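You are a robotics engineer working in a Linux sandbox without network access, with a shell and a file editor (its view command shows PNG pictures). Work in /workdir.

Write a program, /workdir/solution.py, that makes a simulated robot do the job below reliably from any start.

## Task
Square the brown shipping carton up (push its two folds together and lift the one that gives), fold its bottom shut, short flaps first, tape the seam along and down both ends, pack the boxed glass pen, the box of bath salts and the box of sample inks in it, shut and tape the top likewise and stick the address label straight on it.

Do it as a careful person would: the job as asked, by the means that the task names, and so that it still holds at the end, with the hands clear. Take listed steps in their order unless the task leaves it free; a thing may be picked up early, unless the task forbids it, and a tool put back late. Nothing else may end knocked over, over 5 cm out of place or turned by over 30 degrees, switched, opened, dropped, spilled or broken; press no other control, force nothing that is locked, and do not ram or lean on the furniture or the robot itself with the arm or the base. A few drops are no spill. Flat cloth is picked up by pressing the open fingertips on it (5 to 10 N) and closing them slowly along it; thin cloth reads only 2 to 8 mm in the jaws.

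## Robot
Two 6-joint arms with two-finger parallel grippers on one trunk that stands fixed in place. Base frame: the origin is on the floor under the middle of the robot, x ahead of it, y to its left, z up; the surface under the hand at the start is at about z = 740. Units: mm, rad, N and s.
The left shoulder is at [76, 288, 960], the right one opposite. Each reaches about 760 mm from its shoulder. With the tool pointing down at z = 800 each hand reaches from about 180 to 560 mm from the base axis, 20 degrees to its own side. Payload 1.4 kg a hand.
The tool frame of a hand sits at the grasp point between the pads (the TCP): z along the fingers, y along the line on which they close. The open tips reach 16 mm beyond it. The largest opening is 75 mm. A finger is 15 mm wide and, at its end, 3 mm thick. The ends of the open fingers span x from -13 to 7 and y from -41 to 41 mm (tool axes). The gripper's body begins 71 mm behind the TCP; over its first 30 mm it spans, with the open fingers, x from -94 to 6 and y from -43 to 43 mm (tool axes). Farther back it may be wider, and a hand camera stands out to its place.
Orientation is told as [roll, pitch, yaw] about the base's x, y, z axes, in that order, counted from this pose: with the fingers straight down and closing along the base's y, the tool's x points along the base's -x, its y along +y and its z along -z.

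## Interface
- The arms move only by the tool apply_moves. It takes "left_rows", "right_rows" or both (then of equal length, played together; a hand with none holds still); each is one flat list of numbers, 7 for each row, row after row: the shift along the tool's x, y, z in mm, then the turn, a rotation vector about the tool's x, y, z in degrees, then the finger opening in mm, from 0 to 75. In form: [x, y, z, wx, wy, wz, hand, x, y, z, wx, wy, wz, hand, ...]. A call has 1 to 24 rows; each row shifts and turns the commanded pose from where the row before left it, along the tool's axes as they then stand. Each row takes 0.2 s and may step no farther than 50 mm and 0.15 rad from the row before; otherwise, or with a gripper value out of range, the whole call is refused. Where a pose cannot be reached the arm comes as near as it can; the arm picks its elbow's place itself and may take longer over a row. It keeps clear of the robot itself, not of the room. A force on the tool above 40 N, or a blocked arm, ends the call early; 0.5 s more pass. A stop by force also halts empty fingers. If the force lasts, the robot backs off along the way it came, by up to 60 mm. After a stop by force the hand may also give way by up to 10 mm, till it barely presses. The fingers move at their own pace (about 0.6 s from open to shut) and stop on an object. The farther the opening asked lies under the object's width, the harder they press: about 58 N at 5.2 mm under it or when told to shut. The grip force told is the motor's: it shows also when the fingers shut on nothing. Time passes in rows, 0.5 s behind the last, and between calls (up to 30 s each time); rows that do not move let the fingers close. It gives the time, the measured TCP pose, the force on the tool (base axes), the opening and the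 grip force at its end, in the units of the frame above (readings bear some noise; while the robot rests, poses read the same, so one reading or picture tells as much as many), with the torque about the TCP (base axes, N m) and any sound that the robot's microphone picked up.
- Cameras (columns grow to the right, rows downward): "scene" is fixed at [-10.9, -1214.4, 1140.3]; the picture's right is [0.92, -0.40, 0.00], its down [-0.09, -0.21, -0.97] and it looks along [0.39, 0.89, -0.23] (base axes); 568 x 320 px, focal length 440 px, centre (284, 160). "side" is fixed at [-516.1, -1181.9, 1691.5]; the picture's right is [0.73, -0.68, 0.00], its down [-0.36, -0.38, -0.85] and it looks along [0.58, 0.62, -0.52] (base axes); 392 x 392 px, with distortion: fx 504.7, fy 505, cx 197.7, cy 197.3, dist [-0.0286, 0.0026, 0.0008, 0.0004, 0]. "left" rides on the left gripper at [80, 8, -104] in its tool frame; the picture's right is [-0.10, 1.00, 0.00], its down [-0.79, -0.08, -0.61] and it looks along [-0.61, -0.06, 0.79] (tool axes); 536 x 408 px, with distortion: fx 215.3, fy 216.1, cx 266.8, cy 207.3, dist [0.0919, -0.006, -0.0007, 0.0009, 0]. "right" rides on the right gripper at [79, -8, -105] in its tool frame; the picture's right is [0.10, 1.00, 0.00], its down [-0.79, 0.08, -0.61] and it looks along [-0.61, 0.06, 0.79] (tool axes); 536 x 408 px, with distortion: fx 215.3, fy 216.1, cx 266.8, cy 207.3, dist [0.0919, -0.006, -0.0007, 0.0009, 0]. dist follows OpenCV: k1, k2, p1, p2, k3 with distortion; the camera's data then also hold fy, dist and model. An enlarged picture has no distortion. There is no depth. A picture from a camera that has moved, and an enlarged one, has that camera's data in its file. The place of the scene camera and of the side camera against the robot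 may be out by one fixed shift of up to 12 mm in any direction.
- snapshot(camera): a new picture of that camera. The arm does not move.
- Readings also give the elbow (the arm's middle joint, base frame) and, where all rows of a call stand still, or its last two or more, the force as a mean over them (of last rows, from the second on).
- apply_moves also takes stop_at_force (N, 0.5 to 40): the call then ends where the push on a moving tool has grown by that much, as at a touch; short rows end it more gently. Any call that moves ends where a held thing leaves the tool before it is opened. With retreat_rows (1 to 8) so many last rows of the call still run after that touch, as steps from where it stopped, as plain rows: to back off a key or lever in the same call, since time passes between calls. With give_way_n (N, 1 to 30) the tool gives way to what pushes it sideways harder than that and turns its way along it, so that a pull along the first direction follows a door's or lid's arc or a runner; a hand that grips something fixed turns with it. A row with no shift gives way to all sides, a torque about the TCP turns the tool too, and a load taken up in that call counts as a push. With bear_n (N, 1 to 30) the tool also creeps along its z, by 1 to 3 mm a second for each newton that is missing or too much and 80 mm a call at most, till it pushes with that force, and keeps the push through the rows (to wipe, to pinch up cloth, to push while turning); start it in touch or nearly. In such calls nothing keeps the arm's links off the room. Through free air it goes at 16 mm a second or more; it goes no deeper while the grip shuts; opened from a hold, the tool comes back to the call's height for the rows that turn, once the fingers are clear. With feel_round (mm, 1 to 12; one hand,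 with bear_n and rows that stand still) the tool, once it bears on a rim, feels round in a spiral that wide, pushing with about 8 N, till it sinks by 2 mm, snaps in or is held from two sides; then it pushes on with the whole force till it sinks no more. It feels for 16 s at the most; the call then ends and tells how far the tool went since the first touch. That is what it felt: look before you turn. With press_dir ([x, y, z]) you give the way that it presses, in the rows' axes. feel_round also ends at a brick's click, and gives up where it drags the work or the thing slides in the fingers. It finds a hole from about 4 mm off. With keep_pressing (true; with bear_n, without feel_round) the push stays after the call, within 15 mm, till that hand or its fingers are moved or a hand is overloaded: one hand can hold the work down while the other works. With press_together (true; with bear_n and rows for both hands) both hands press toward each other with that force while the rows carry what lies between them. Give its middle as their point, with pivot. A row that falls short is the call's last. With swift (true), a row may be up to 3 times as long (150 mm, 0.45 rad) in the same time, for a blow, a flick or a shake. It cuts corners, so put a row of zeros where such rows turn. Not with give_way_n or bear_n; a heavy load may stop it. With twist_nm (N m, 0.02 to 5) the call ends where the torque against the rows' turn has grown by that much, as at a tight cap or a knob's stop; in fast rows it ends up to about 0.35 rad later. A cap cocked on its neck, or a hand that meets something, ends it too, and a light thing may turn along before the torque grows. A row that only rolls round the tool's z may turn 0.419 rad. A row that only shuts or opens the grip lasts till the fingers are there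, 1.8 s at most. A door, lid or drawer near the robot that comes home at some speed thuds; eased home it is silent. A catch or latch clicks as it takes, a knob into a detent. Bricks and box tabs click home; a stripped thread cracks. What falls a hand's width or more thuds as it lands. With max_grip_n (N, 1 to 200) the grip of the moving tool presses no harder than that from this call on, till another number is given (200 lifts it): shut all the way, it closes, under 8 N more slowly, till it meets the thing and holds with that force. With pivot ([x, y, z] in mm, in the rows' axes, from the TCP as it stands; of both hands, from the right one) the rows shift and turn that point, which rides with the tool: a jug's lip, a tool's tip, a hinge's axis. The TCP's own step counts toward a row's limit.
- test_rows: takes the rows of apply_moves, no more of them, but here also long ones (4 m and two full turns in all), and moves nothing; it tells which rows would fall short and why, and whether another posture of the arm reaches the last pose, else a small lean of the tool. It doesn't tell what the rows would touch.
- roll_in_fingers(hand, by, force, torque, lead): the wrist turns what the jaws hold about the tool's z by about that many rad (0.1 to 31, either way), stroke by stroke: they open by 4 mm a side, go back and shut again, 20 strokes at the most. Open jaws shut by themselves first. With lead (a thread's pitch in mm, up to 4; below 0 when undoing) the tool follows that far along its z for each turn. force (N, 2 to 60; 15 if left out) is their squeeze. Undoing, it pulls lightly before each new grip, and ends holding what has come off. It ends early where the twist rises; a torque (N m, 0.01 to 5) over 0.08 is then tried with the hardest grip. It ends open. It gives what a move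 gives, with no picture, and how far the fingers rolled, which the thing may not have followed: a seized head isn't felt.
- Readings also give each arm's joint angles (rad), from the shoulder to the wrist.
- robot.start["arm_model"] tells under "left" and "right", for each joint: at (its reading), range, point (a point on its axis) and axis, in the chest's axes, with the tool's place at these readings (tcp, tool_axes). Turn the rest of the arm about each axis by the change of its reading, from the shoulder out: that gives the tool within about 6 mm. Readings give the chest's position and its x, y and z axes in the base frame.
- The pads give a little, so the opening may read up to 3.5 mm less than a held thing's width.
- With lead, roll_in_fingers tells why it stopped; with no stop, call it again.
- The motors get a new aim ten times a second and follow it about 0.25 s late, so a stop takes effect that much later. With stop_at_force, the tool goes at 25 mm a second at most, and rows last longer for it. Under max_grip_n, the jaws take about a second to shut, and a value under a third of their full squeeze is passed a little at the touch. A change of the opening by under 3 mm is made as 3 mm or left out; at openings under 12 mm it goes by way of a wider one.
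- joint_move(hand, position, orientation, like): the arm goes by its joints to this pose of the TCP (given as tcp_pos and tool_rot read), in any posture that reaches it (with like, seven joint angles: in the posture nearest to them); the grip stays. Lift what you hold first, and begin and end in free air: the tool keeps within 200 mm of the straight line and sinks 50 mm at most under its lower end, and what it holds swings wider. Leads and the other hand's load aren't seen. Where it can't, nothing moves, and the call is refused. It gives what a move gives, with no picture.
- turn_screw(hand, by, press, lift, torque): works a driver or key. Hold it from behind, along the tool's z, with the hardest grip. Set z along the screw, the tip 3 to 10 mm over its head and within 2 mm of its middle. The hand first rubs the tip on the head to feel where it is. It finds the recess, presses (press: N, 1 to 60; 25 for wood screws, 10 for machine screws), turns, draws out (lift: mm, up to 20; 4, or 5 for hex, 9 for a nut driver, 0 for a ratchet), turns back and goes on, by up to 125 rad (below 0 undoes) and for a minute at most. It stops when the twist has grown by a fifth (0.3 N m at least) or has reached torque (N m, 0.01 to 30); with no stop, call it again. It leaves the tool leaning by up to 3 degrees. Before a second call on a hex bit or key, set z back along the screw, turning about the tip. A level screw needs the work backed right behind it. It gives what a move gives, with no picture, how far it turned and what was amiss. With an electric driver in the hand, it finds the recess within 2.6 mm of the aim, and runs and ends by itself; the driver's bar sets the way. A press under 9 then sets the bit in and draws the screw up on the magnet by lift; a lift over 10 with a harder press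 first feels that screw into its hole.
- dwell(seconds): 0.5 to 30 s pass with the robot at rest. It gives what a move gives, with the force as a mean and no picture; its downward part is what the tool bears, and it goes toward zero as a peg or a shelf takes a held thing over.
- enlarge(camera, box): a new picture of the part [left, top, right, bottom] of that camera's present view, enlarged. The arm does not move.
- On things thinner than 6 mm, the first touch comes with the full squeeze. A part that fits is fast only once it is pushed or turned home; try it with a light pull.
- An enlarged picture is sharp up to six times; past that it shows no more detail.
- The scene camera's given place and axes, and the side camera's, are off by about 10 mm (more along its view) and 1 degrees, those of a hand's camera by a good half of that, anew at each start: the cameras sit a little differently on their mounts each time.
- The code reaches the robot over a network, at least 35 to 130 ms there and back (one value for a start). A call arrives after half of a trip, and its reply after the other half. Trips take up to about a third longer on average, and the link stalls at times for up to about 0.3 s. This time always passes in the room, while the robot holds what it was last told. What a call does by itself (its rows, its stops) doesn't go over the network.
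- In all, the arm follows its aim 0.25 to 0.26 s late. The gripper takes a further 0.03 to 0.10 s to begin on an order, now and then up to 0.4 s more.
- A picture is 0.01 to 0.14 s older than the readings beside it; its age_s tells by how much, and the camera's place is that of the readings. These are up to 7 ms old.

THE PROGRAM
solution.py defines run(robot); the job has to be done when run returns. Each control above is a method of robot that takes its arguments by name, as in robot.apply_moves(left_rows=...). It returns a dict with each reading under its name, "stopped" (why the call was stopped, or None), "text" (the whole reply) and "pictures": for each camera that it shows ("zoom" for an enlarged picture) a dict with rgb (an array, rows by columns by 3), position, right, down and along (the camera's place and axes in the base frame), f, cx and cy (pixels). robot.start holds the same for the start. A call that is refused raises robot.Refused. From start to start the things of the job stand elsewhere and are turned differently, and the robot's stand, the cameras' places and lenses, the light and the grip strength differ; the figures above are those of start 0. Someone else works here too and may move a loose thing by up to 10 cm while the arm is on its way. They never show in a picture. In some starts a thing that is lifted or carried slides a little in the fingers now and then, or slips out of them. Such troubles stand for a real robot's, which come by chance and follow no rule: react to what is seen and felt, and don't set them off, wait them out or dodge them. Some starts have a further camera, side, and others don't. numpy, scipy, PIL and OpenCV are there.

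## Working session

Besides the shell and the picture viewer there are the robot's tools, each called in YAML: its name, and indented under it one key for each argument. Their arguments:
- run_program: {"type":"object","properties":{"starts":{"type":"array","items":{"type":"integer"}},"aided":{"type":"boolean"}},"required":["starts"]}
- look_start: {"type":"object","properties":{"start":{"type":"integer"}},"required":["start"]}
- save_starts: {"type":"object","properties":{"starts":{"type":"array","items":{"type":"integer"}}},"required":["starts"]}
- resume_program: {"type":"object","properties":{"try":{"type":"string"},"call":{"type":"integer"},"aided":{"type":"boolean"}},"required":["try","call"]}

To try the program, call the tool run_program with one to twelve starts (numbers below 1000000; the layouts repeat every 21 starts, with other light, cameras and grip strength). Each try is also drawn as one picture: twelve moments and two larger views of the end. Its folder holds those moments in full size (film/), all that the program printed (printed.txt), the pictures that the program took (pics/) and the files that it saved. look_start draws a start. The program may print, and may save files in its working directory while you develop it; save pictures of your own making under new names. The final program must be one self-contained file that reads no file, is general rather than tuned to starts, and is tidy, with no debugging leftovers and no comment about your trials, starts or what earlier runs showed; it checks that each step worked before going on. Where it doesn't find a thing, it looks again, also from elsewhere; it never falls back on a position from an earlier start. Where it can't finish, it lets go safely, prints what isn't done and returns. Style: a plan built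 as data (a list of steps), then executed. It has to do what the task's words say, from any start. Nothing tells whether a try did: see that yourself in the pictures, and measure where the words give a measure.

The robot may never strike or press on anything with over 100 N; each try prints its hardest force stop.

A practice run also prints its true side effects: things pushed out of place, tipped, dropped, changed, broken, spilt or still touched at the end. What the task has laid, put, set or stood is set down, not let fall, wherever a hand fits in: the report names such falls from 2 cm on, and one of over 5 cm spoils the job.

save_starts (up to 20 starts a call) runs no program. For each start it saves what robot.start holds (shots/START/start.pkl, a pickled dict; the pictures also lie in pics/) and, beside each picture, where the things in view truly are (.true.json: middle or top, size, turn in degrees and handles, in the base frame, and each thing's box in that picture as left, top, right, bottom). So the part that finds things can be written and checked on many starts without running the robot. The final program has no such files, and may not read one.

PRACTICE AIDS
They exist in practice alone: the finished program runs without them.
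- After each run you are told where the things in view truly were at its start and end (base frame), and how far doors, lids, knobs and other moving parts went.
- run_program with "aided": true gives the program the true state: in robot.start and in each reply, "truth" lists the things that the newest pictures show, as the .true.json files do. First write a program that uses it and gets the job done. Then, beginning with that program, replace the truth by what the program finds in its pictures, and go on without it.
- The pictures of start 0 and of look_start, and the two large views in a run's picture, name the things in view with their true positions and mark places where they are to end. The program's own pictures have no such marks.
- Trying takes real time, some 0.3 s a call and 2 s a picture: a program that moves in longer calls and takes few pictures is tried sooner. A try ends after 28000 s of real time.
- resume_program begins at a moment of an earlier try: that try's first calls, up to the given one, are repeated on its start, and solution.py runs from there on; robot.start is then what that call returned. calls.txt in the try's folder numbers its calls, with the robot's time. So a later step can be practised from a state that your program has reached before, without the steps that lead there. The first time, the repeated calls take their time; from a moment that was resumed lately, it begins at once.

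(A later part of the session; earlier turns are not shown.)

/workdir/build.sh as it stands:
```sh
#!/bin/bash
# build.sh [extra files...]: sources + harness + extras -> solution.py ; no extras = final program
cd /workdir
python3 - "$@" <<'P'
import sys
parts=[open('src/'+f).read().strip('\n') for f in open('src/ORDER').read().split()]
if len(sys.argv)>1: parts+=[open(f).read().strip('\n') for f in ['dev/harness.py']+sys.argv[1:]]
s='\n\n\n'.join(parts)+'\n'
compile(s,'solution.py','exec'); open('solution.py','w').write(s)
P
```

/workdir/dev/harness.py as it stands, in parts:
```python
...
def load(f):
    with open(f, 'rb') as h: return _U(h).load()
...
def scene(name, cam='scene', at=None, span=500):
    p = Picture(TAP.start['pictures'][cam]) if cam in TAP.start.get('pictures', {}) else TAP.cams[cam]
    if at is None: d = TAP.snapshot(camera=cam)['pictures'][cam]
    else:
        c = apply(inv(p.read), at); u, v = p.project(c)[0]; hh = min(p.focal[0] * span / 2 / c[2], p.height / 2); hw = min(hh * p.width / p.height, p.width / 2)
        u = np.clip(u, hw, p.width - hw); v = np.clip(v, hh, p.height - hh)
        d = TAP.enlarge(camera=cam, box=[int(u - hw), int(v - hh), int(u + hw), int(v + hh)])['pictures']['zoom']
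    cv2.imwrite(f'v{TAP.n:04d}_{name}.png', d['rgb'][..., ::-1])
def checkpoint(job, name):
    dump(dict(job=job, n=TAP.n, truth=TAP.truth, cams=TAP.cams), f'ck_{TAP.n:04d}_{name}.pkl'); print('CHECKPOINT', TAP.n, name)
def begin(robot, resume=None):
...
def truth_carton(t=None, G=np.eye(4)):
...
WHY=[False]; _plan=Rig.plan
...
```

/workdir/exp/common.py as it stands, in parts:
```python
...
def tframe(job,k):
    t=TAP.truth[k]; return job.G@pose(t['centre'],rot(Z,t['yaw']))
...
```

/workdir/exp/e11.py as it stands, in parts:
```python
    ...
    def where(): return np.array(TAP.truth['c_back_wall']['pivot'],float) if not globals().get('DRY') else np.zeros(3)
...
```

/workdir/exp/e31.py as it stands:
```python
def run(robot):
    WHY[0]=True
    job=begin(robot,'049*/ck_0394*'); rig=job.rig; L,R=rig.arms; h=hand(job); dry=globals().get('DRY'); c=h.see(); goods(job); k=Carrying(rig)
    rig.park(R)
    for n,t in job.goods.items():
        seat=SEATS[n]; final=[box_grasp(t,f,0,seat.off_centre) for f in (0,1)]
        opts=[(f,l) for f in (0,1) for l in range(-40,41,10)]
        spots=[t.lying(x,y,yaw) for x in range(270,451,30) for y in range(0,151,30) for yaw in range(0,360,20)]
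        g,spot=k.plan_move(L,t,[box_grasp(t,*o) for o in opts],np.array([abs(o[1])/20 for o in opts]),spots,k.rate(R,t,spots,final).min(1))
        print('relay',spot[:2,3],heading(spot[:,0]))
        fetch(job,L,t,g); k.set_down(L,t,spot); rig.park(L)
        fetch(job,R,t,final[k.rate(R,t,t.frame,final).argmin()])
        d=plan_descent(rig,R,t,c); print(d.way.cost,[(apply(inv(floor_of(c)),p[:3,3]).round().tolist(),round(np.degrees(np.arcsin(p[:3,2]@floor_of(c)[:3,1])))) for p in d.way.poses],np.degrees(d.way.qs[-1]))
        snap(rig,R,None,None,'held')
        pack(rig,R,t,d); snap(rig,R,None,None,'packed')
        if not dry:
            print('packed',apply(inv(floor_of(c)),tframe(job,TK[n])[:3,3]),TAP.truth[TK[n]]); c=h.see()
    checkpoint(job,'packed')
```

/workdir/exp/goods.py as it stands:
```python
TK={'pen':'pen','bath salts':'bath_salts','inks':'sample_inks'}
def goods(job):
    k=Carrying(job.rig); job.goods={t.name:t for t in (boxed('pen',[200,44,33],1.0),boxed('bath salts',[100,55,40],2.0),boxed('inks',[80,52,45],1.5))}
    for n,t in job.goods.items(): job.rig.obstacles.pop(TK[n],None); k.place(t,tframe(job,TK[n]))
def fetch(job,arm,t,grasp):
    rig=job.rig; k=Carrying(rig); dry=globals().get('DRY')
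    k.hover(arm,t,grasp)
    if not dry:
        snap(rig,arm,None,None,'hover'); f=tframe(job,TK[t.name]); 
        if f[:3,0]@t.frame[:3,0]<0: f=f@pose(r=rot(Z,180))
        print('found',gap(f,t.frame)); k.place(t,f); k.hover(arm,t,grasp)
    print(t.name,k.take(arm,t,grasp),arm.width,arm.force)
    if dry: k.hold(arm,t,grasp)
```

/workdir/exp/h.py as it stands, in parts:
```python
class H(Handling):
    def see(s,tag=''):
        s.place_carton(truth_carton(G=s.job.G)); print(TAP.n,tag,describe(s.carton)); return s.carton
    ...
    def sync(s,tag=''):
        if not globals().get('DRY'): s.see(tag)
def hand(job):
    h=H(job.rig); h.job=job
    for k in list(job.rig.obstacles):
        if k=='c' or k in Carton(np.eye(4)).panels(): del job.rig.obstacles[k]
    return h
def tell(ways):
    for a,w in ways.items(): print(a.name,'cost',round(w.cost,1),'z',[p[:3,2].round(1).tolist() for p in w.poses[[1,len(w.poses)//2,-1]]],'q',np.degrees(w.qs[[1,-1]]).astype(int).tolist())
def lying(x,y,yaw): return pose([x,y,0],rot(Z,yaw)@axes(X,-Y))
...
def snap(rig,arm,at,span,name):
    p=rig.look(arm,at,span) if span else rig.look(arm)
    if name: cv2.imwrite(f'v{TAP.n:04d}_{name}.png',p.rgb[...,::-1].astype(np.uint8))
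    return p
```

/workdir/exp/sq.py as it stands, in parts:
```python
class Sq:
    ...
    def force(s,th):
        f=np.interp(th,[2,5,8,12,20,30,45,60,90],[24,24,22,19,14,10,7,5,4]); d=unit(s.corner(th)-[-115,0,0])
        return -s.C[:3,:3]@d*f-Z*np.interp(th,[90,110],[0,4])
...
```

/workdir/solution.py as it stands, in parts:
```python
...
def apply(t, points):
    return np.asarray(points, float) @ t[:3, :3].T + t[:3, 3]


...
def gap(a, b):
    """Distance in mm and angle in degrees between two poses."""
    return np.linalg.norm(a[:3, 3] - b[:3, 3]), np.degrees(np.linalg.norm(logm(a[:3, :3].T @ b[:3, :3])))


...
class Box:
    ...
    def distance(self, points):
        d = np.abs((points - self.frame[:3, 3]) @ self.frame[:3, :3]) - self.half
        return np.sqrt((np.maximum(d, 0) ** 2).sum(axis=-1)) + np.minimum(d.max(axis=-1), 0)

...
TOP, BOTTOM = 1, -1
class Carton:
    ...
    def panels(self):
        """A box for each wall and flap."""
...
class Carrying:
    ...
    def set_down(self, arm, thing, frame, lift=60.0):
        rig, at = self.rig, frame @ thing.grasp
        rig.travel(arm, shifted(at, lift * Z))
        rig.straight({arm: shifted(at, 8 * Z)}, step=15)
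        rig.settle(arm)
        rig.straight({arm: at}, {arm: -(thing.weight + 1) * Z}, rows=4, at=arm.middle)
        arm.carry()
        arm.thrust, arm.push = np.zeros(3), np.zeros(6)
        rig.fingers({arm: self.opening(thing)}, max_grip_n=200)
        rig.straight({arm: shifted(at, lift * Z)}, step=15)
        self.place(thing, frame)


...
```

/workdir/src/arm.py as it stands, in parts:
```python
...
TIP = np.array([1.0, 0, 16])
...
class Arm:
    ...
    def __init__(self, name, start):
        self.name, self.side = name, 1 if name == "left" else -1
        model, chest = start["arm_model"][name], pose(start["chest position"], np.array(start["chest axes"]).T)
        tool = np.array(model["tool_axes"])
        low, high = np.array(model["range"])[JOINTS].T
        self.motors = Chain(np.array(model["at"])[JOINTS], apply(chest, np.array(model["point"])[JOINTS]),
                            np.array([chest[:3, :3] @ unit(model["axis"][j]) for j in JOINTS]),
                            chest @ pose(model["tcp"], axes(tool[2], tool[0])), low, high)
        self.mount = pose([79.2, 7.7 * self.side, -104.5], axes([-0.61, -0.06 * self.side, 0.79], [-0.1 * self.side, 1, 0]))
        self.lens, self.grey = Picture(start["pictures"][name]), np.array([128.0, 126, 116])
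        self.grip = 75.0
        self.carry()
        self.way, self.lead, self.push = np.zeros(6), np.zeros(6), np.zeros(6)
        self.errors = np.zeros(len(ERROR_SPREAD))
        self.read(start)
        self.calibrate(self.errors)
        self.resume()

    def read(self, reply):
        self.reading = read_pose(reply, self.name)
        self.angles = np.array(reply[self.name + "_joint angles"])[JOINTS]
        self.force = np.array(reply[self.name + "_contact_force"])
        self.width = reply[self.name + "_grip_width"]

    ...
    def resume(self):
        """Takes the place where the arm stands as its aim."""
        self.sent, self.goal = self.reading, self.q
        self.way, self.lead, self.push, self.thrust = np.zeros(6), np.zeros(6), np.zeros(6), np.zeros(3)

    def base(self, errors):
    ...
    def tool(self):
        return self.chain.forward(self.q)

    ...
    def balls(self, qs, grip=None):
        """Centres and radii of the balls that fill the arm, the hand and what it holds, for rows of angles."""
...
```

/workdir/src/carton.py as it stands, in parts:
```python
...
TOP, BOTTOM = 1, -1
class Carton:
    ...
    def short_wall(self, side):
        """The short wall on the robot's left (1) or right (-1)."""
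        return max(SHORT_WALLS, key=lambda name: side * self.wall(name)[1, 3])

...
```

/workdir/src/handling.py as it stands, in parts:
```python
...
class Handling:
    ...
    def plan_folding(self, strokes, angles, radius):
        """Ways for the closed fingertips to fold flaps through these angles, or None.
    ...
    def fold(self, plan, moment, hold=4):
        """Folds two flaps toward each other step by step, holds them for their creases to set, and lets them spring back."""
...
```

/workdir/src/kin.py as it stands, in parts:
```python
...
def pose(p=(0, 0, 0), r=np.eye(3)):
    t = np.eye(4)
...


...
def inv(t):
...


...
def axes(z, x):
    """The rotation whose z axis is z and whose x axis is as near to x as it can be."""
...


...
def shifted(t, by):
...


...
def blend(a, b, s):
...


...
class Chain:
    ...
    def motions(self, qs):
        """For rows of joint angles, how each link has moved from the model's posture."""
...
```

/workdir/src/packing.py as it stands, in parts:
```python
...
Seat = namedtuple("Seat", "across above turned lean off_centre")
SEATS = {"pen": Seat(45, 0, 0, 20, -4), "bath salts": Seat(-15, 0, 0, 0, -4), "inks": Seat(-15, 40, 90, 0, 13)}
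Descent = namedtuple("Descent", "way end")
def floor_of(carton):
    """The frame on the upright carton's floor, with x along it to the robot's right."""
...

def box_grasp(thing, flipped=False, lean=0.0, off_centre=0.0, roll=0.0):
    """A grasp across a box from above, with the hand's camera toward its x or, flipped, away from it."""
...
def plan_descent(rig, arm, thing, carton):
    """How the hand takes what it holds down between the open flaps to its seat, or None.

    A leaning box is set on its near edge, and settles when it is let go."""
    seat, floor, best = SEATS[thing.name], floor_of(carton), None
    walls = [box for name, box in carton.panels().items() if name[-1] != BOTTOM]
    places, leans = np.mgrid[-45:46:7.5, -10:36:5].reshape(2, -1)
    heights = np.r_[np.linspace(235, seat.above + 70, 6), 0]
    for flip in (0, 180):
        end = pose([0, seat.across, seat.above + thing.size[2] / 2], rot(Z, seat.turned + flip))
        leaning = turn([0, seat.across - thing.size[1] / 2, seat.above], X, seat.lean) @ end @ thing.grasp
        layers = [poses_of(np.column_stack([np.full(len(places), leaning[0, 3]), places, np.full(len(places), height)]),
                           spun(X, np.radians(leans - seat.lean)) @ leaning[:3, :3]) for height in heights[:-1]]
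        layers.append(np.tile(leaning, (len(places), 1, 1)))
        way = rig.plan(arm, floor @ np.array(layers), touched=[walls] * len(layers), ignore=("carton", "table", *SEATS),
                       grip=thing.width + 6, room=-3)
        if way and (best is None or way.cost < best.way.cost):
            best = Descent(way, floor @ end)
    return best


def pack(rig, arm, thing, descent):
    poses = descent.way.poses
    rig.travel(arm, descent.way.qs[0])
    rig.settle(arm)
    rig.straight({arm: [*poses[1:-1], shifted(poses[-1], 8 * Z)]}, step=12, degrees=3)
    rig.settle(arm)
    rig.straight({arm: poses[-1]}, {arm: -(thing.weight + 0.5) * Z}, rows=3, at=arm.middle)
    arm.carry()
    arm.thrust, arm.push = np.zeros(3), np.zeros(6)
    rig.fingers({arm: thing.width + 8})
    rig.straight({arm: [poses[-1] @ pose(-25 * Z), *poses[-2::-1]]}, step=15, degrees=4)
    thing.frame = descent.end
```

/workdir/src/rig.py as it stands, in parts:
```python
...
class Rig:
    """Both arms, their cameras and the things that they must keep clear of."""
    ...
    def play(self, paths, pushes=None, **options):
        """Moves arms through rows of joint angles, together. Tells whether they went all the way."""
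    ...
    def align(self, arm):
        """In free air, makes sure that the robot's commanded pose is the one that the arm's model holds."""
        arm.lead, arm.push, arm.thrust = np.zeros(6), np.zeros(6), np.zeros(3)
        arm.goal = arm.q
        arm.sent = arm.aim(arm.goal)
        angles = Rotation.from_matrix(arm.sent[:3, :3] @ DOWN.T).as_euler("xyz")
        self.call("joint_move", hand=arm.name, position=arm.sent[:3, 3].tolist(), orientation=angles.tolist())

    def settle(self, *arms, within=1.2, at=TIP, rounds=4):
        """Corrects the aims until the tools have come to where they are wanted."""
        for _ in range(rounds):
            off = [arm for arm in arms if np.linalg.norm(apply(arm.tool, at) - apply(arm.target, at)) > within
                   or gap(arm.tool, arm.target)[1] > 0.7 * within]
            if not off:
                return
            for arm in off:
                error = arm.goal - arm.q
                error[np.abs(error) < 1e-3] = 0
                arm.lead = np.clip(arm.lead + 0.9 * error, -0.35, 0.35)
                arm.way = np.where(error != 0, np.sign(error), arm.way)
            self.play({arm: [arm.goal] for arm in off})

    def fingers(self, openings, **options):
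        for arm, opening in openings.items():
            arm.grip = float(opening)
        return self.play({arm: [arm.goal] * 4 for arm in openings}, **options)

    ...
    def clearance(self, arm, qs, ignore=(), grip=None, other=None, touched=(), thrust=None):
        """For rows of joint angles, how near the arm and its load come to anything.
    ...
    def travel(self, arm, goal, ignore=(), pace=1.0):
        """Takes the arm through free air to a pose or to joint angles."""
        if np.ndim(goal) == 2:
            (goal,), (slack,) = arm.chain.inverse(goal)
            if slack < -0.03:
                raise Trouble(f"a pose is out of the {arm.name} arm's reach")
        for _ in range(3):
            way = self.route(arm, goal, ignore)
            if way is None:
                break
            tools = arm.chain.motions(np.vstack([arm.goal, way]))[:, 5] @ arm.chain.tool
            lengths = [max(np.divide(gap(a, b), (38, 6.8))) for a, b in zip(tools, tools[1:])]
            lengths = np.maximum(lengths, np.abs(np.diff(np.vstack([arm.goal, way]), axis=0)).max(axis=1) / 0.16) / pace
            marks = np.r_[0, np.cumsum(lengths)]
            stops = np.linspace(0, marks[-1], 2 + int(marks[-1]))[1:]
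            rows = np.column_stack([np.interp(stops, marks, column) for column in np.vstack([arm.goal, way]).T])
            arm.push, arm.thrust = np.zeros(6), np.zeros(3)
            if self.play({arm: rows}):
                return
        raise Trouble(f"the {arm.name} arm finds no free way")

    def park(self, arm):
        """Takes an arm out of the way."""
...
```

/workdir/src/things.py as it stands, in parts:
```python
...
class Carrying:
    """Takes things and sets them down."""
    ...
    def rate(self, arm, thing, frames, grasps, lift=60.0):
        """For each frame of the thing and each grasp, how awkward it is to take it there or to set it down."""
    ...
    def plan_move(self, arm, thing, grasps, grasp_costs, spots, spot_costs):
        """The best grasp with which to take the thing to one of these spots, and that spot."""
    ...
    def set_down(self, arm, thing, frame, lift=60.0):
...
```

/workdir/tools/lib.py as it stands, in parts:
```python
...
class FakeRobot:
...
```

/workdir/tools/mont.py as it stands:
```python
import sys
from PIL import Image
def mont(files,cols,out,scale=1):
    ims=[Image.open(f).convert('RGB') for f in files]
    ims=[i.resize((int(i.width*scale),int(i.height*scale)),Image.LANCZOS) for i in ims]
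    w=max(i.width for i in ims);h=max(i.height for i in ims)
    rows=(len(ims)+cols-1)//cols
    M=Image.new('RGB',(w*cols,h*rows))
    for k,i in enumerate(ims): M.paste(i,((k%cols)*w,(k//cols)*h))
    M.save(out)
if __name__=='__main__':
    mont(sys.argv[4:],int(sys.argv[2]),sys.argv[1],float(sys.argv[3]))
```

```bash
cd /workdir && cat > exp/e31d.py <<'E'
_route=Rig.route
def route2(self,arm,goal,ignore=(),margin=22.0):
    w=_route(self,arm,goal,ignore,margin)
    if arm is self.right and w is not None:
        c=self.clearance(arm,w); T=arm.chain.motions(w)[:,5]@arm.chain.tool
        print('route',list(self.obstacles),'ends',self.clearance(arm,np.array([arm.goal,goal])),'min',c.min(),'\n',np.column_stack([T[:,:3,3],c])[::max(1,len(w)//8)].round().astype(int).tolist())
    return w
Rig.route=route2
E
./build.sh exp/common.py exp/h.py exp/goods.py exp/e31.py exp/e31d.py && python3 tools/dry.py 4 | tail -12 | cut -c1-400; python3 tools/mont.py /tmp/m.png 2 1.2 runs/050_start4/film/09_1054s.png runs/050_start4/film/06_948s.png
```

```text
 [[276, 35, 839, 51], [309, 43, 872, 61], [341, 47, 908, 53], [370, 47, 948, 51], [397, 43, 991, 60], [426, 7, 1005, 46], [450, -54, 997, 32], [465, -115, 989, 34]]
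relay [270.  30.] 80.0
inks False 75.0 [0. 0. 0.]
route ['board', 'label_feeder', 'carton', 'tape gun', 'inks'] ends [49.  40.9] min 26.676885315681574 
 [[467, -159, 982, 49], [444, -108, 981, 46], [415, -60, 981, 29], [386, -24, 972, 33], [367, -13, 946, 47], [347, -3, 921, 54], [325, 5, 896, 59], [302, 11, 872, 64], [278, 16, 849, 48]]
inks False 75.0 [0. 0. 0.]
  no plan right 7 layers: 0:reach(-44) 1:reach(-44) 2:reach(-44) 3:reach(-44) 4:reach(-44) 5:reach(-44) 6:reach(-49)
5.295580181868305 [([0.0, 8.0, 235.0], 25), ([0.0, -8.0, 210.0], 20), ([0.0, -22.0, 185.0], 15), ([0.0, -15.0, 160.0], 15), ([0.0, -22.0, 135.0], 10), ([0.0, -30.0, 110.0], 5), ([0.0, -28.0, 80.0], 0)] [17.5 40.8 85.4 54.4 89.7 14.2]
route ['board', 'label_feeder', 'carton', 'tape gun'] ends [44.  33.8] min 23.016887890822932 
 [[276, 20, 843, 51], [320, 32, 862, 63], [370, 34, 891, 55], [420, 27, 927, 46], [462, 5, 961, 34], [490, -31, 987, 24], [495, -72, 993, 24], [484, -114, 988, 25], [467, -151, 984, 31]]
CHECKPOINT 482 packed
dry ok: robot s 152 cpu s 3
```

View /tmp/m.png

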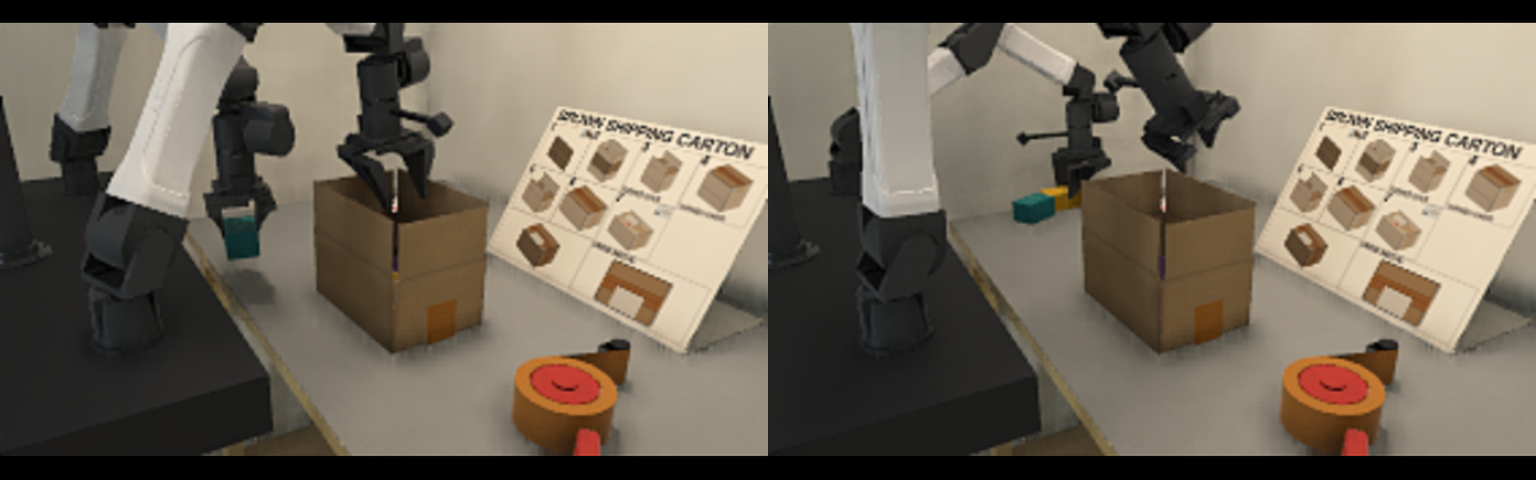

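```bash
cd /workdir && ls runs/050_start4/pics | tail -22 | tr '\n' ' '; python3 - <<'P'
exec(open('/workdir/tools/lib.py').read())
r=Rig(FakeRobot(4))
for f in sorted(glob.glob('/workdir/runs/050_start4/pics/*right.json'))[-7:]:
    d=json.load(open(f)); T=pose(d['position'],axes(d['along'],d['right']))@inv(r.right.mount); print(f[-16:],T[:3,3],T[:3,2].round(2).tolist(),T[:3,0].round(2).tolist())
P
sed -n '451,504p' runs/050_start4/calls.txt | awk '{printf "%s:%s%s ", $1,$2,substr($4,1,1)}'
```

```text
454_left.json 454_left.png 473_right.json 473_right.png 489_right.json 489_right.png 499_right.json 499_right.png 506_left.json 506_left.png 537_right.json 537_right.png 555_right.json 555_right.png 568_right.json 568_right.png 572_left.json 572_left.png 598_right.json 598_right.png s/473_right.json [275.2  53.3 832.1] [-0.02, -0.02, -1.0] [-0.19, -0.98, 0.02]
s/489_right.json [272.   54.9 829.9] [-0.02, -0.02, -1.0] [-0.19, -0.98, 0.03]
s/499_right.json [ 485.3 -195.1  975.5] [0.55, -0.01, -0.83] [-0.03, 1.0, -0.03]
s/537_right.json [274.4  24.2 838.5] [-0.01, -0.02, -1.0] [-0.18, -0.98, 0.02]
s/555_right.json [275.7  20.2 838.1] [-0.02, -0.02, -1.0] [-0.18, -0.98, 0.02]
s/568_right.json [ 467.6 -174.7  913.6] [0.11, 0.02, -0.99] [0.06, -1.0, -0.01]
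s/598_right.json [271.1   5.1 844.3] [-0.02, -0.03, -1.0] [-0.19, -0.98, 0.04]
451:942.8s 452:944.2a 453:945.1a 454:945.9a 455:947.3a 456:948.2a 457:949.0a 458:949.9a 459:950.9a 460:951.8a 461:954.6a 462:956.1a 463:958.0a 464:962.0a 465:963.4a 466:964.4a 467:965.2a 468:966.1a 469:967.0a 470:968.4a 471:969.8a 472:971.3a 473:976.0a 474:977.6a 475:983.3a 476:984.5a 477:985.4a 478:986.2a 479:987.1a 480:987.9a 481:988.1s 482:989.6a 483:990.4a 484:991.3a 485:992.1a 486:993.6a 487:994.4a 488:995.5a 489:996.3a 490:997.4a 491:998.4a 492:999.3a 493:1000.2a 494:1001.0a 495:1003.9a 496:1005.4a 497:1007.2a 498:1007.7s 499:1010.7a 500:1011.6a 501:1012.5a 502:1013.4a 503:1017.6a 504:1018.5a 
```

```bash
cd /workdir && python3 - <<'P'
s=open('src/rig.py').read()
a=s.index("    def settle("); b=s.index("    def fingers(")
s=s[:a]+'''    def settle(self, *arms, within=1.2, at=TIP, rounds=3):
        """Corrects the aims until the tools have come to where they are wanted. Tells whether nothing is in their way."""
        def miss(arm):
            return max(np.linalg.norm(apply(arm.tool, at) - apply(arm.target, at)), gap(arm.tool, arm.target)[1] / 0.7)

        for _ in range(rounds):
            before = {arm: (miss(arm), arm.lead) for arm in arms if miss(arm) > within}
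            if not before:
                break
            for arm in before:
                error = arm.goal - arm.q
                error[np.abs(error) < 1e-3] = 0
                arm.lead = np.clip(arm.lead + 0.9 * error, -0.35, 0.35)
                arm.way = np.where(error != 0, np.sign(error), arm.way)
            self.play({arm: [arm.goal] for arm in before})
            if any(miss(arm) > max(5, 0.7 * was) for arm, (was, _) in before.items()):
                for arm, (_, lead) in before.items():
                    arm.lead = lead
                return False
        return True

'''+s[b:]
s=s.replace("            arm.push, arm.thrust = np.zeros(6), np.zeros(3)\n            if self.play({arm: rows}):","            arm.relax()\n            if self.play({arm: rows}):")
s=s.replace("        arm.lead, arm.push, arm.thrust = np.zeros(6), np.zeros(6), np.zeros(3)\n","        arm.relax()\n")
open('src/rig.py','w').write(s)
s=open('src/arm.py').read()
s=s.replace('''        self.sent, self.goal = self.reading, self.q
        self.way, self.lead, self.push, self.thrust = np.zeros(6), np.zeros(6), np.zeros(6), np.zeros(3)
''','''        self.sent, self.goal, self.way = self.reading, self.q, np.zeros(6)
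        self.relax()

    def relax(self):
        """Drops the pushes and the corrections that its aim holds."""
        self.lead, self.push, self.thrust = np.zeros(6), np.zeros(6), np.zeros(3)
''').replace("        self.way, self.lead, self.push = np.zeros(6), np.zeros(6), np.zeros(6)\n        self.errors","        self.way = np.zeros(6)\n        self.errors")
open('src/arm.py','w').write(s)
for f in ('things','packing'):
    s=open(f'src/{f}.py').read(); s=s.replace("arm.thrust, arm.push = np.zeros(3), np.zeros(6)","arm.relax()"); open(f'src/{f}.py','w').write(s)
s=open('dev/harness.py').read()
s+='''
_call0=Rig.call; TRACE=[]
def _call_traced(self,name,**k):
    t0=time.time(); r=_call0(self,name,**k)
    if 'TAP' in globals() and not globals().get('DRY'):
        fr=[f.name for f in traceback.extract_stack()[:-1] if f.filename.endswith('solution.py') and f.name not in('play','run','call')]
        with open('trace.txt','a') as h:
            print(TAP.n,f"{r.get('time',0):.0f}s +{time.time()-t0:.1f}",'>'.join(fr[-3:]),*[f"| {a.name[0]} {apply(a.tool,TIP).round().astype(int)} e{apply(a.tool,TIP)-apply(a.target,TIP)} {gap(a.tool,a.target)[1]:.1f}d L{np.degrees(np.abs(a.lead).max()):.1f} F{a.force.round().astype(int)} w{a.width:.0f}" for a in self.arms if a.name+'_rows' in k or k.get('camera')==a.name],r['stopped'] or '',file=h)
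    return r
Rig.call=_call_traced
'''
open('dev/harness.py','w').write(s)
s=open('exp/e31.py').read()
s=s.replace("        snap(rig,R,None,None,'held')","        snap(rig,R,None,None,'held'); checkpoint(job,'held')")
open('exp/e31.py','w').write(s)
P
cat > exp/e31d.py <<'E'
_pack=pack
def pack(rig,arm,t,d):
    c=truth_carton(G=JOB.G)
    for q in d.way.qs[-3:]:
        ce,ra=arm.balls(q,t.width+6); D={n:b.distance(ce[0])-ra for n,b in c.panels().items() if n[-1]!=BOTTOM}
        print([(n,round(v.min()),int(v.argmin())-len(arm.held)*(v.argmin()>=15+len(arm.held))) for n,v in D.items() if v.min()<12])
    _pack(rig,arm,t,d)
_goods=goods
def goods(job):
    global JOB; JOB=job; _goods(job)
E
./build.sh exp/common.py exp/h.py exp/goods.py exp/e31.py exp/e31d.py && python3 tools/dry.py 4 | grep "^\[" | cut -c1-400
```

```text
[]
[]
[('front', 8, np.int64(54)), (('back', 1), 9, np.int64(14))]
[]
[]
[(('front', 1), 1, np.int64(13)), ('back', 5, np.int64(29)), (('back', 1), 8, np.int64(29)), (('left', 1), 10, np.int64(13))]
[]
[]
[(('front', 1), 7, np.int64(15)), (('back', 1), 5, np.int64(27))]
```

```bash
cd /workdir && python3 - <<'P'
s=open('src/packing.py').read()
s=s.replace('''step=12, degrees=3)
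    rig.settle(arm)
''','''step=12, degrees=3)
    rig.settle(arm)
    if thing.name == "bath salts": scene('low', at=arm.tool[:3, 3] + 150 * Z, span=250); snap(rig, arm, None, None, 'low'); snap(rig, rig.left, arm.tool[:3, 3] + 150 * Z, 300, 'low')
''')
open('src/packing.py','w').write(s)
P
./build.sh exp/common.py exp/h.py exp/goods.py exp/e31.py; sed -i '/scene(.low/d' src/packing.py
```

```text
(no output)
```

resume_program:
  try: "049_start4"
  call: 394
  aided: true

```text
start 4: the program ran to its end; ended at 1104 s after 167 calls; force stops 0; side effects: po salts was dropped, not set down; box of bath salts was let fall 16 cm into its place; picture: runs/051_start4/film.png
truly, at the start (base frame, mm): brown shipping carton middle [353.0, -154.0, 742.0], turned -77.0 degrees; boxed glass pen middle [313.0, 116.0, 756.0], turned 73.0 degrees; brown shipping carton inside top [305.0, -165.0, 818.0], turned -77.0 degrees; box of bath salts middle [478.0, 219.0, 760.0], turned -14.0 degrees; box of sample inks middle [436.0, 91.0, 762.0], turned -161.0 degrees; address label middle [581.0, 65.0, 815.0], turned -85.0 degrees; brown shipping carton left wall middle [344.0, -115.0, 748.0], turned to 2.0 degrees (shut 90.0, open 0.0); brown shipping carton front bottom flap middle [262.0, -175.0, 742.0], turned to 0.0 degrees (shut 90.0, open 0.0); brown shipping carton back wall middle [386.0, -301.0, 751.0], turned to 178.0 degrees (shut 90.0, open 0.0); brown shipping carton left bottom flap middle [257.0, -135.0, 748.0], turned to 0.0 degrees (shut 90.0, open 0.0); brown shipping carton back bottom flap middle [295.0, -321.0, 751.0], turned to 0.0 degrees (shut 90.0, open 0.0); brown shipping carton front top flap middle [445.0, -134.0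, 742.0], turned to 0.0 degrees (shut 90.0, open 0.0); brown shipping carton left top flap middle [432.0, -95.0, 748.0], turned to 0.0 degrees (shut 90.0, open 0.0); brown shipping carton right wall middle [395.0, -340.0, 744.0], turned to 2.0 degrees (shut 90.0, open 0.0); brown shipping carton back top flap middle [478.0, -280.0, 751.0], turned to 0.0 degrees (shut 90.0, open 0.0); brown shipping carton right bottom flap middle [307.0, -359.0, 744.0], turned to -0.0 degrees (shut 90.0, open 0.0)
truly, at the end (base frame, mm): brown shipping carton middle [522.0, -178.0, 797.0], turned -88.0 degrees; boxed glass pen middle [480.0, -183.0, 764.0], turned -88.0 degrees; brown shipping carton inside top [445.0, -181.0, 748.0], turned -88.0 degrees; box of bath salts middle [461.0, -179.0, 803.0], turned -90.0 degrees; box of sample inks middle [416.0, -181.0, 831.0], turned 2.0 degrees; address label middle [581.0, 65.0, 815.0], turned -85.0 degrees; brown shipping carton front top flap middle [522.0, -178.0, 891.0], turned to 0.4 degrees (shut 90.0, open 0.0); brown shipping carton back top flap middle [369.0, -184.0, 891.0], turned to 1.2 degrees (shut 90.0, open 0.0); brown shipping carton right top flap middle [450.0, -298.0, 887.0], turned to -0.0 degrees (shut 90.0, open 0.0); brown shipping carton left top flap middle [440.0, -65.0, 887.0], turned to 0.9 degrees (shut 90.0, open 0.0); brown shipping carton back wall middle [368.0, -184.0, 797.0], turned to 89.9 degrees (shut 90.0, open 0.0); brown shipping carton right wall middle [450.0, -298.0, 797.0], turned to 90.1 degrees (shut 90.0, open 0.0); brown shipping carton left wall middle [440.0, -64.0, 797.0], turned to 90.1 degrees (shut 90.0, open 0.0); brown shipping carton front bottom flap middle [484.0, -180.0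, 742.0], turned to 90.2 degrees (shut 90.0, open 0.0); brown shipping carton back bottom flap middle [407.0, -182.0, 742.0], turned to 90.2 degrees (shut 90.0, open 0.0); brown shipping carton right bottom flap middle [449.0, -260.0, 746.0], turned to 89.9 degrees (shut 90.0, open 0.0)
truly, parts that move: brown shipping carton left wall turns from 90 (shut) to 0 (open) degrees: 2 at the start, 2 to 90.1 on the way, 90.1 at the end; brown shipping carton front bottom flap turns from 90 (shut) to 0 (open) degrees: 0 at the start, 0 to 90.2 on the way, 90.2 at the end; brown shipping carton back wall turns from 90 (shut) to 0 (open) degrees: 178 at the start, 89.9 to 178 on the way, 89.9 at the end; brown shipping carton left bottom flap turns from 90 (shut) to 0 (open) degrees: 0 at the start, 0 to 89.9 on the way, 89.9 at the end; brown shipping carton back bottom flap turns from 90 (shut) to 0 (open) degrees: 0 at the start, 0 to 90.2 on the way, 90.2 at the end; brown shipping carton front top flap turns from 90 (shut) to 0 (open) degrees: 0 at the start, 0 to 0.4 on the way, 0.4 at the end; brown shipping carton left top flap turns from 90 (shut) to 0 (open) degrees: 0 at the start, 0 to 0.9 on the way, 0.9 at the end; brown shipping carton right wall turns from 90 (shut) to 0 (open) degrees: 2 at the start, 2 to 90.1 on the way, 90.1 at the end
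e 42.9 [ 0.  -0.1 -2.2]
found (np.float64(1.1266627178327127), np.float64(0.0779214922070862))
pen True 42.9 [-0.1 -0.7 -3.5]
11.157201374344286 [([7.0, 38.0, 235.0], 35), ([7.0, 30.0, 202.0], 30), ([7.0, 23.0, 169.0], 25), ([7.0, 15.0, 136.0], 20), ([7.0, 23.0, 103.0], 20), ([7.0, 30.0, 70.0], 20), ([7.0, 34.0, 36.0], 20)] [ 11.7  34.1 112.8  13.8  93.   97.8]
CHECKPOINT 435 held
packed [ 2.5 35.1 16.9] {'name': 'boxed glass pen', 'centre': [480.0, -182.0, 764.0], 'size': [200.0, 44.0, 33.0], 'yaw': -87.0, 'tilt': 0, 'foot_top_z': [747.0, 780.0], 'n': 448}
448  at [ 447.1 -172.4  797.3] x [0.06, -1.0, 0.0] z [0.0, 0.0, 1.0] corner 90.1 bot(f,r,b,l) [90.2 89.9 90.2 89.9] top [ 0.4 -0.   1.2  0.9]
relay [270.  30.] -100.0
found (np.float64(0.0), np.float64(0.0))
bath salts True 54.1 [-3.1 -0.2 -4.2]
found (np.float64(1.5956187194021154), np.float64(0.0779214922070862))
bath salts True 54.3 [-1.5 -3.  -4.5]
  no plan right 7 layers: 6:-3['touched']
9.287030742463873 [([-4.0, 22.0, 235.0], 15), ([-4.0, 15.0, 202.0], 10), ([-4.0, 8.0, 169.0], 5), ([-4.0, 0.0, 136.0], 0), ([-4.0, 0.0, 103.0], 0), ([-4.0, 0.0, 70.0], 0), ([-4.0, -15.0, 34.0], 0)] [ 25.1  42.5  94.2  43.7  89.7 -67.9]
CHECKPOINT 488 held
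packed [  1.8  20.1 220.9] {'name': 'box of bath salts', 'centre': [465.0, -182.0, 968.0], 'size': [100.0, 55.0, 40.0], 'yaw': -88.0, 'tilt': 33, 'foot_top_z': [935.0, 1000.0], 'n': 501}
501  at [ 447.  -172.3  797.3] x [0.06, -1.0, -0.0] z [0.0, -0.0, 1.0] corner 90.1 bot(f,r,b,l) [90.2 89.9 90.2 89.9] top [ 0.4 -0.   1.2  0.9]
relay [270.  30.] 80.0
found (np.float64(0.0), np.float64(0.0))
inks True 51.3 [-3.  -1.7 -4.3]
  >> 529  ['heard: thud']
found (np.float64(1.0558759704086127), np.float64(0.0779214922070862))
inks True 51.3 [ 0.2 -1.6 -4.3]
  no plan right 7 layers: 0:reach(-44) 1:reach(-44) 2:reach(-44) 3:reach(-44) 4:reach(-44) 5:reach(-44) 6:reach(-49)
5.587608649498598 [([-1.0, 7.0, 235.0], 25), ([-1.0, -8.0, 210.0], 20), ([-1.0, -23.0, 185.0], 15), ([-1.0, -15.0, 160.0], 15), ([-1.0, -23.0, 135.0], 10), ([-1.0, -30.0, 110.0], 5), ([-1.0, -29.0, 79.0], 0)] [17.7 40.8 85.8 54.  89.5 14.3]
CHECKPOINT 551 held
packed [ -1.2 -28.8  83.9] {'name': 'box of sample inks', 'centre': [416.0, -181.0, 831.0], 'size': [80.0, 52.0, 45.0], 'yaw': 2.0, 'tilt': 22, 'foot_top_z': [795.0, 867.0], 'n': 561}
561  at [ 447.3 -172.4  797.3] x [0.06, -1.0, 0.0] z [-0.0, 0.0, 1.0] corner 90.1 bot(f,r,b,l) [90.2 89.9 90.2 89.9] top [ 0.4 -0.   1.2  0.9]
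CHECKPOINT 561 packed
```

```bash
cd /workdir; grep -E "pack" runs/051_start4/trace.txt | cut -c1-150; cd runs/051_start4; python3 ../../tools/mont.py /tmp/m.png 3 0.9 v*low.png v*packed.png
```

```text
436 922s +7.9 pack>travel | r [ 497 -147  985] e[ 2.9 28.  15.9] 7.2d L0.0 F[7 1 2] w43 
437 922s +1.3 pack>travel | r [ 497 -176  973] e[ 3.  -0.4  3.6] 0.7d L0.0 F[6 3 2] w43 
438 923s +1.3 pack>settle | r [ 494 -177  970] e[ 0.1 -1.9  0.6] 0.6d L0.5 F[ 0 -1 -1] w43 
439 924s +1.3 pack>settle | r [ 493 -176  967] e[-1.  -0.2 -2.1] 0.2d L0.5 F[-5 -2 -3] w43 
440 925s +1.4 pack>settle | r [ 494 -174  968] e[-0.4  1.4 -1.2] 0.3d L0.6 F[-7 -2 -4] w43 
441 929s +6.3 pack>straight | r [ 486 -171  776] e[-1.4  4.9 -0.3] 0.5d L0.6 F[-2 -1  2] w43 
442 930s +1.2 pack>settle | r [ 489 -178  776] e[ 1.5 -1.7 -0.4] 0.2d L0.3 F[ 4  1 -3] w43 
443 931s +1.2 pack>settle | r [ 487 -178  775] e[-0.7 -2.3 -1.7] 0.4d L0.5 F[ 5 -1 -3] w43 
444 932s +1.1 pack>settle | r [ 486 -176  775] e[-1.6 -0.1 -1.3] 0.4d L0.3 F[-3 -2 -2] w43 
445 933s +1.7 pack>straight | r [ 484 -176  766] e[-3.5 -0.1 -2.2] 0.9d L0.3 F[ 0 -1  1] w43 
446 935s +1.8 pack>fingers | r [ 485 -176  767] e[-2.7  0.1 -1.7] 0.7d L0.0 F[-1 -1  1] w52 
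447 939s +3.0 pack>straight | r [ 496 -180  966] e[ 2.3 -4.7 -2.6] 0.4d L0.0 F[ 4  0 -1] w52 
489 1003s +4.1 pack>travel | r [ 476 -172  965] e[ 2.  -3.9 -1.8] 0.5d L0.0 F[ 0  0 -2] w54 
490 1004s +1.7 pack>settle | r [ 474 -168  968] e[0.9 0.2 1.2] 0.4d L0.6 F[-1 -2 -4] w54 
491 1005s +1.1 pack>settle | r [ 473 -167  968] e[-0.8  1.4  0.9] 0.4d L0.6 F[2 0 0] w54 
492 1006s +1.1 pack>settle | r [ 473 -168  966] e[-0.8 -0.1 -0.6] 0.4d L0.7 F[-8 -4 -7] w54 
493 1010s +5.8 pack>straight | r [ 442 -168  793] e[ 9.9  2.4 20.7] 2.5d L0.7 F[ 3  2 10] w54 
494 1011s +1.7 pack>settle | r [ 442 -169  791] e[ 9.6  1.3 18.8] 2.7d L1.8 F[-1  1 16] w54 
496 0s +0.7 pack>snap>look | r [ 442 -169  791] e[ 9.6  1.3 18.8] 2.7d L0.7 F[-1  1 16] w54 
497 0s +0.6 pack>snap>look | l [268 412 989] e[-0.2 -0.3 -1.6] 0.3d L0.0 F[2 1 0] w75 
498 1013s +2.0 pack>straight | r [ 443 -169  792] e[10.3  1.1 26.9] 2.9d L0.7 F[ 0  1 14] w54 
499 1015s +2.9 pack>fingers | r [ 439 -169  778] e[ 6.5  1.4 13.3] 1.4d L0.0 F[-2  1  8] w62 
500 1019s +5.6 pack>straight | r [ 472 -170  956] e[ -1.9  -2.4 -10.8] 1.9d L0.0 F[ 0 -1 -4] w62 
552 1090s +5.2 pack>travel | r [ 462 -172  967] e[ 1.8 -2.3  0. ] 0.2d L0.0 F[8 3 1] w51 
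553 1091s +1.2 pack>settle | r [ 461 -172  967] e[ 1.  -2.2 -0.5] 0.1d L0.4 F[9 2 2] w51 
554 1092s +1.2 pack>settle | r [ 459 -169  967] e[-1.   0.8 -0.3] 0.2d L0.7 F[ 4  1 -1] w51 
555 1092s +1.3 pack>settle | r [ 459 -168  966] e[-1.5  1.5 -0.9] 0.4d L0.5 F[-4 -1 -3] w51 
556 1097s +6.3 pack>straight | r [ 416 -171  839] e[-1.   1.9 20.9] 0.9d L0.5 F[-8 -3  6] w51 
557 1097s +1.8 pack>settle | r [ 400 -173  820] e[-16.9  -0.9   1.8] 3.7d L2.4 F[-6  0  9] w51 
558 1099s +2.5 pack>straight | r [ 401 -174  820] e[-16.6  -1.4  10. ] 3.6d L0.5 F[1 3 7] w51 
559 1100s +1.9 pack>fingers | r [ 416 -172  811] e[-0.7  0.5  0.5] 0.8d L0.0 F[0 0 1] w60 
560 1104s +2.6 pack>straight | r [ 461 -172  965] e[ 1.2 -2.2 -2.3] 0.5d L0.0 F[ 0  0 -3] w60 
```

View /tmp/m.png

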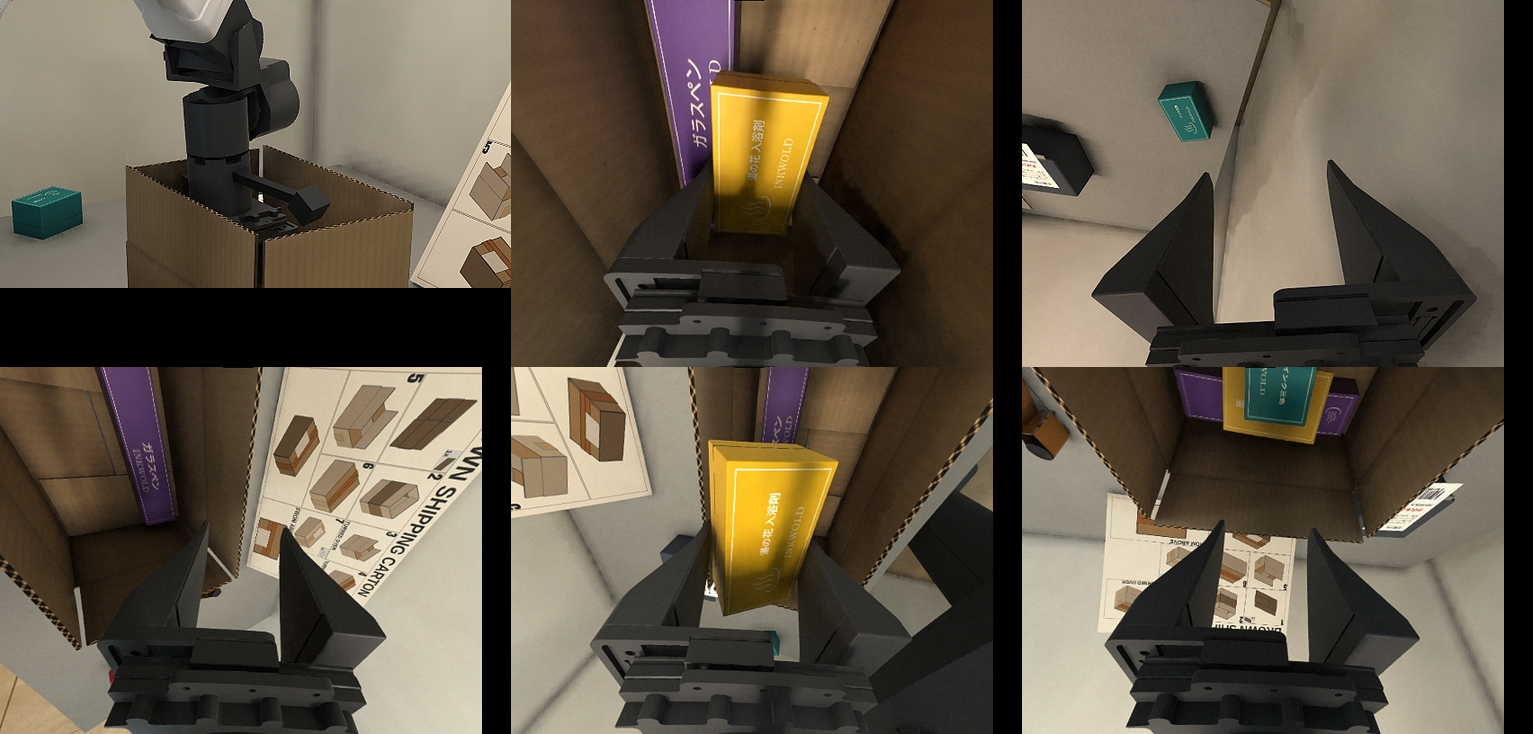

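```bash
cd /workdir
python3 - <<'P'
s=open('/workdir/src/packing.py').read()
s=s.replace("heights = np.r_[np.linspace(235, seat.above + 70, 6), 0]","heights = np.linspace(235, seat.above + 110, 5)")
s=s.replace("for height in heights[:-1]]\n        layers.append(np.tile(leaning, (len(places), 1, 1)))","for height in heights]\n        layers += [np.tile(shifted(leaning, above * (Z - Y * np.tan(np.radians(seat.lean)))), (len(places), 1, 1)) for above in (44, 0)]")
s=s.replace("room=-3","room=-6").replace('Seat(45, 0, 0, 20, -4)','Seat(48, 0, 0, 20, -4)').replace("shifted(poses[-1], 8 * Z)","blend(poses[-2], poses[-1], 0.8)")
s=s.replace("thing.width + 8})","thing.width + 10})").replace("[poses[-1] @ pose(-25 * Z), *poses[-2::-1]]","poses[-2::-1]")
open('/workdir/src/packing.py','w').write(s)
s=open('/workdir/src/rig.py').read()
s=s.replace("def settle(self, *arms, within=1.2,","def settle(self, *arms, within=2.0,")
open('/workdir/src/rig.py','w').write(s)
P
cat > exp/e32.py <<'E'
def shorts(h,end):
    c=h.carton
    for last in (150,140,135):
        p=h.plan_folding({a:((c.short_wall(a.side),end),0) for a in h.rig.arms},np.array([0,20,40,60,80,100,120,last]),lambda a:np.interp(a,[0,90,130],[62,56,52]))
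        if p: break
    print('last',last); tell(p.ways); print(h.fold(p,lambda a:np.interp(a,[0,17,60,90,150],[0,350,370,260,170]))); h.sync('free')
def run(robot):
    WHY[0]=True
    job=begin(robot,'051*/ck_0488*'); rig=job.rig; L,R=rig.arms; h=hand(job); dry=globals().get('DRY'); c=h.see(); k=Carrying(rig)
    for n,t in list(job.goods.items())[1:]:
        seat=SEATS[n]; final=[box_grasp(t,f,0,seat.off_centre) for f in (0,1)]
        if n=='inks':
            opts=[(f,l) for f in (0,1) for l in range(-40,41,10)]
            spots=[t.lying(x,y,yaw) for x in range(270,451,30) for y in range(0,151,30) for yaw in range(0,360,20)]
            g,spot=k.plan_move(L,t,[box_grasp(t,*o) for o in opts],np.array([abs(o[1])/20 for o in opts]),spots,k.rate(R,t,spots,final).min(1))
            fetch(job,L,t,g); k.set_down(L,t,spot); rig.park(L)
            fetch(job,R,t,final[k.rate(R,t,t.frame,final).argmin()])
        d=plan_descent(rig,R,t,c); print(d.way.cost,[(apply(inv(floor_of(c)),p[:3,3]).round().tolist(),round(np.degrees(np.arcsin(p[:3,2]@floor_of(c)[:3,1])))) for p in d.way.poses],np.degrees(d.way.qs[-1]))
        pack(rig,R,t,d); snap(rig,R,None,None,'packed')
        if not dry:
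            print('packed',apply(inv(floor_of(c)),tframe(job,TK[n])[:3,3]),TAP.truth[TK[n]]['tilt']); c=h.see()
    checkpoint(job,'packed')
    shorts(h,TOP); checkpoint(job,'shorts')
E
./build.sh exp/common.py exp/h.py exp/goods.py exp/e32.py && python3 tools/dry.py 4
```

```text
488  at [ 447.  -172.3  797.5] x [0.06, -1.0, 0.0] z [-0.0, 0.0, 1.0] corner 90.1 bot(f,r,b,l) [90.2 89.9 90.2 89.9] top [ 0.4 -0.   1.2  0.9]
11.78905683582382 [([-4.0, 22.0, 235.0], 25), ([-4.0, 15.0, 204.0], 20), ([-4.0, 15.0, 172.0], 15), ([-4.0, 8.0, 141.0], 10), ([-4.0, 8.0, 110.0], 5), ([-4.0, -15.0, 78.0], 0), ([-4.0, -15.0, 34.0], 0)] [ 25.2  42.5  94.2  43.7  89.7 -67.9]
inks False 75.0 [0. 0. 0.]
inks False 75.0 [0. 0. 0.]
  no plan right 7 layers: 0:reach(-44) 1:reach(-44) 2:reach(-44) 3:reach(-44) 4:reach(-44) 5:reach(-49) 6:reach(-49)
7.141245443062607 [([0.0, 8.0, 235.0], 20), ([0.0, -8.0, 214.0], 15), ([-0.0, -15.0, 192.0], 10), ([0.0, -8.0, 171.0], 10), ([-0.0, -15.0, 150.0], 5), ([0.0, -28.0, 124.0], 0), ([0.0, -28.0, 80.0], 0)] [17.5 40.8 85.4 54.4 89.7 14.2]
CHECKPOINT 522 packed
  no plan left 10 layers: 9:-0['touched']
  no plan left 10 layers: 7:-4['touched'] 8:-2['touched'] 9:-10['touched']
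last 140
left cost 28.9 z [[-0.0, -0.7, -0.7], [0.1, -0.5, -0.8], [0.3, -0.3, -0.9]] q [[29, 43, 68, 43, 48, -8], [46, 55, 56, 42, 88, -1]]
right cost 28.0 z [[0.2, 0.7, -0.7], [0.0, 0.5, -0.9], [0.0, 0.5, -0.9]] q [[-12, 26, 89, 64, 46, -88], [2, 32, 96, 50, 63, -85]]
True
CHECKPOINT 559 shorts
dry ok: robot s 96 cpu s 3
```

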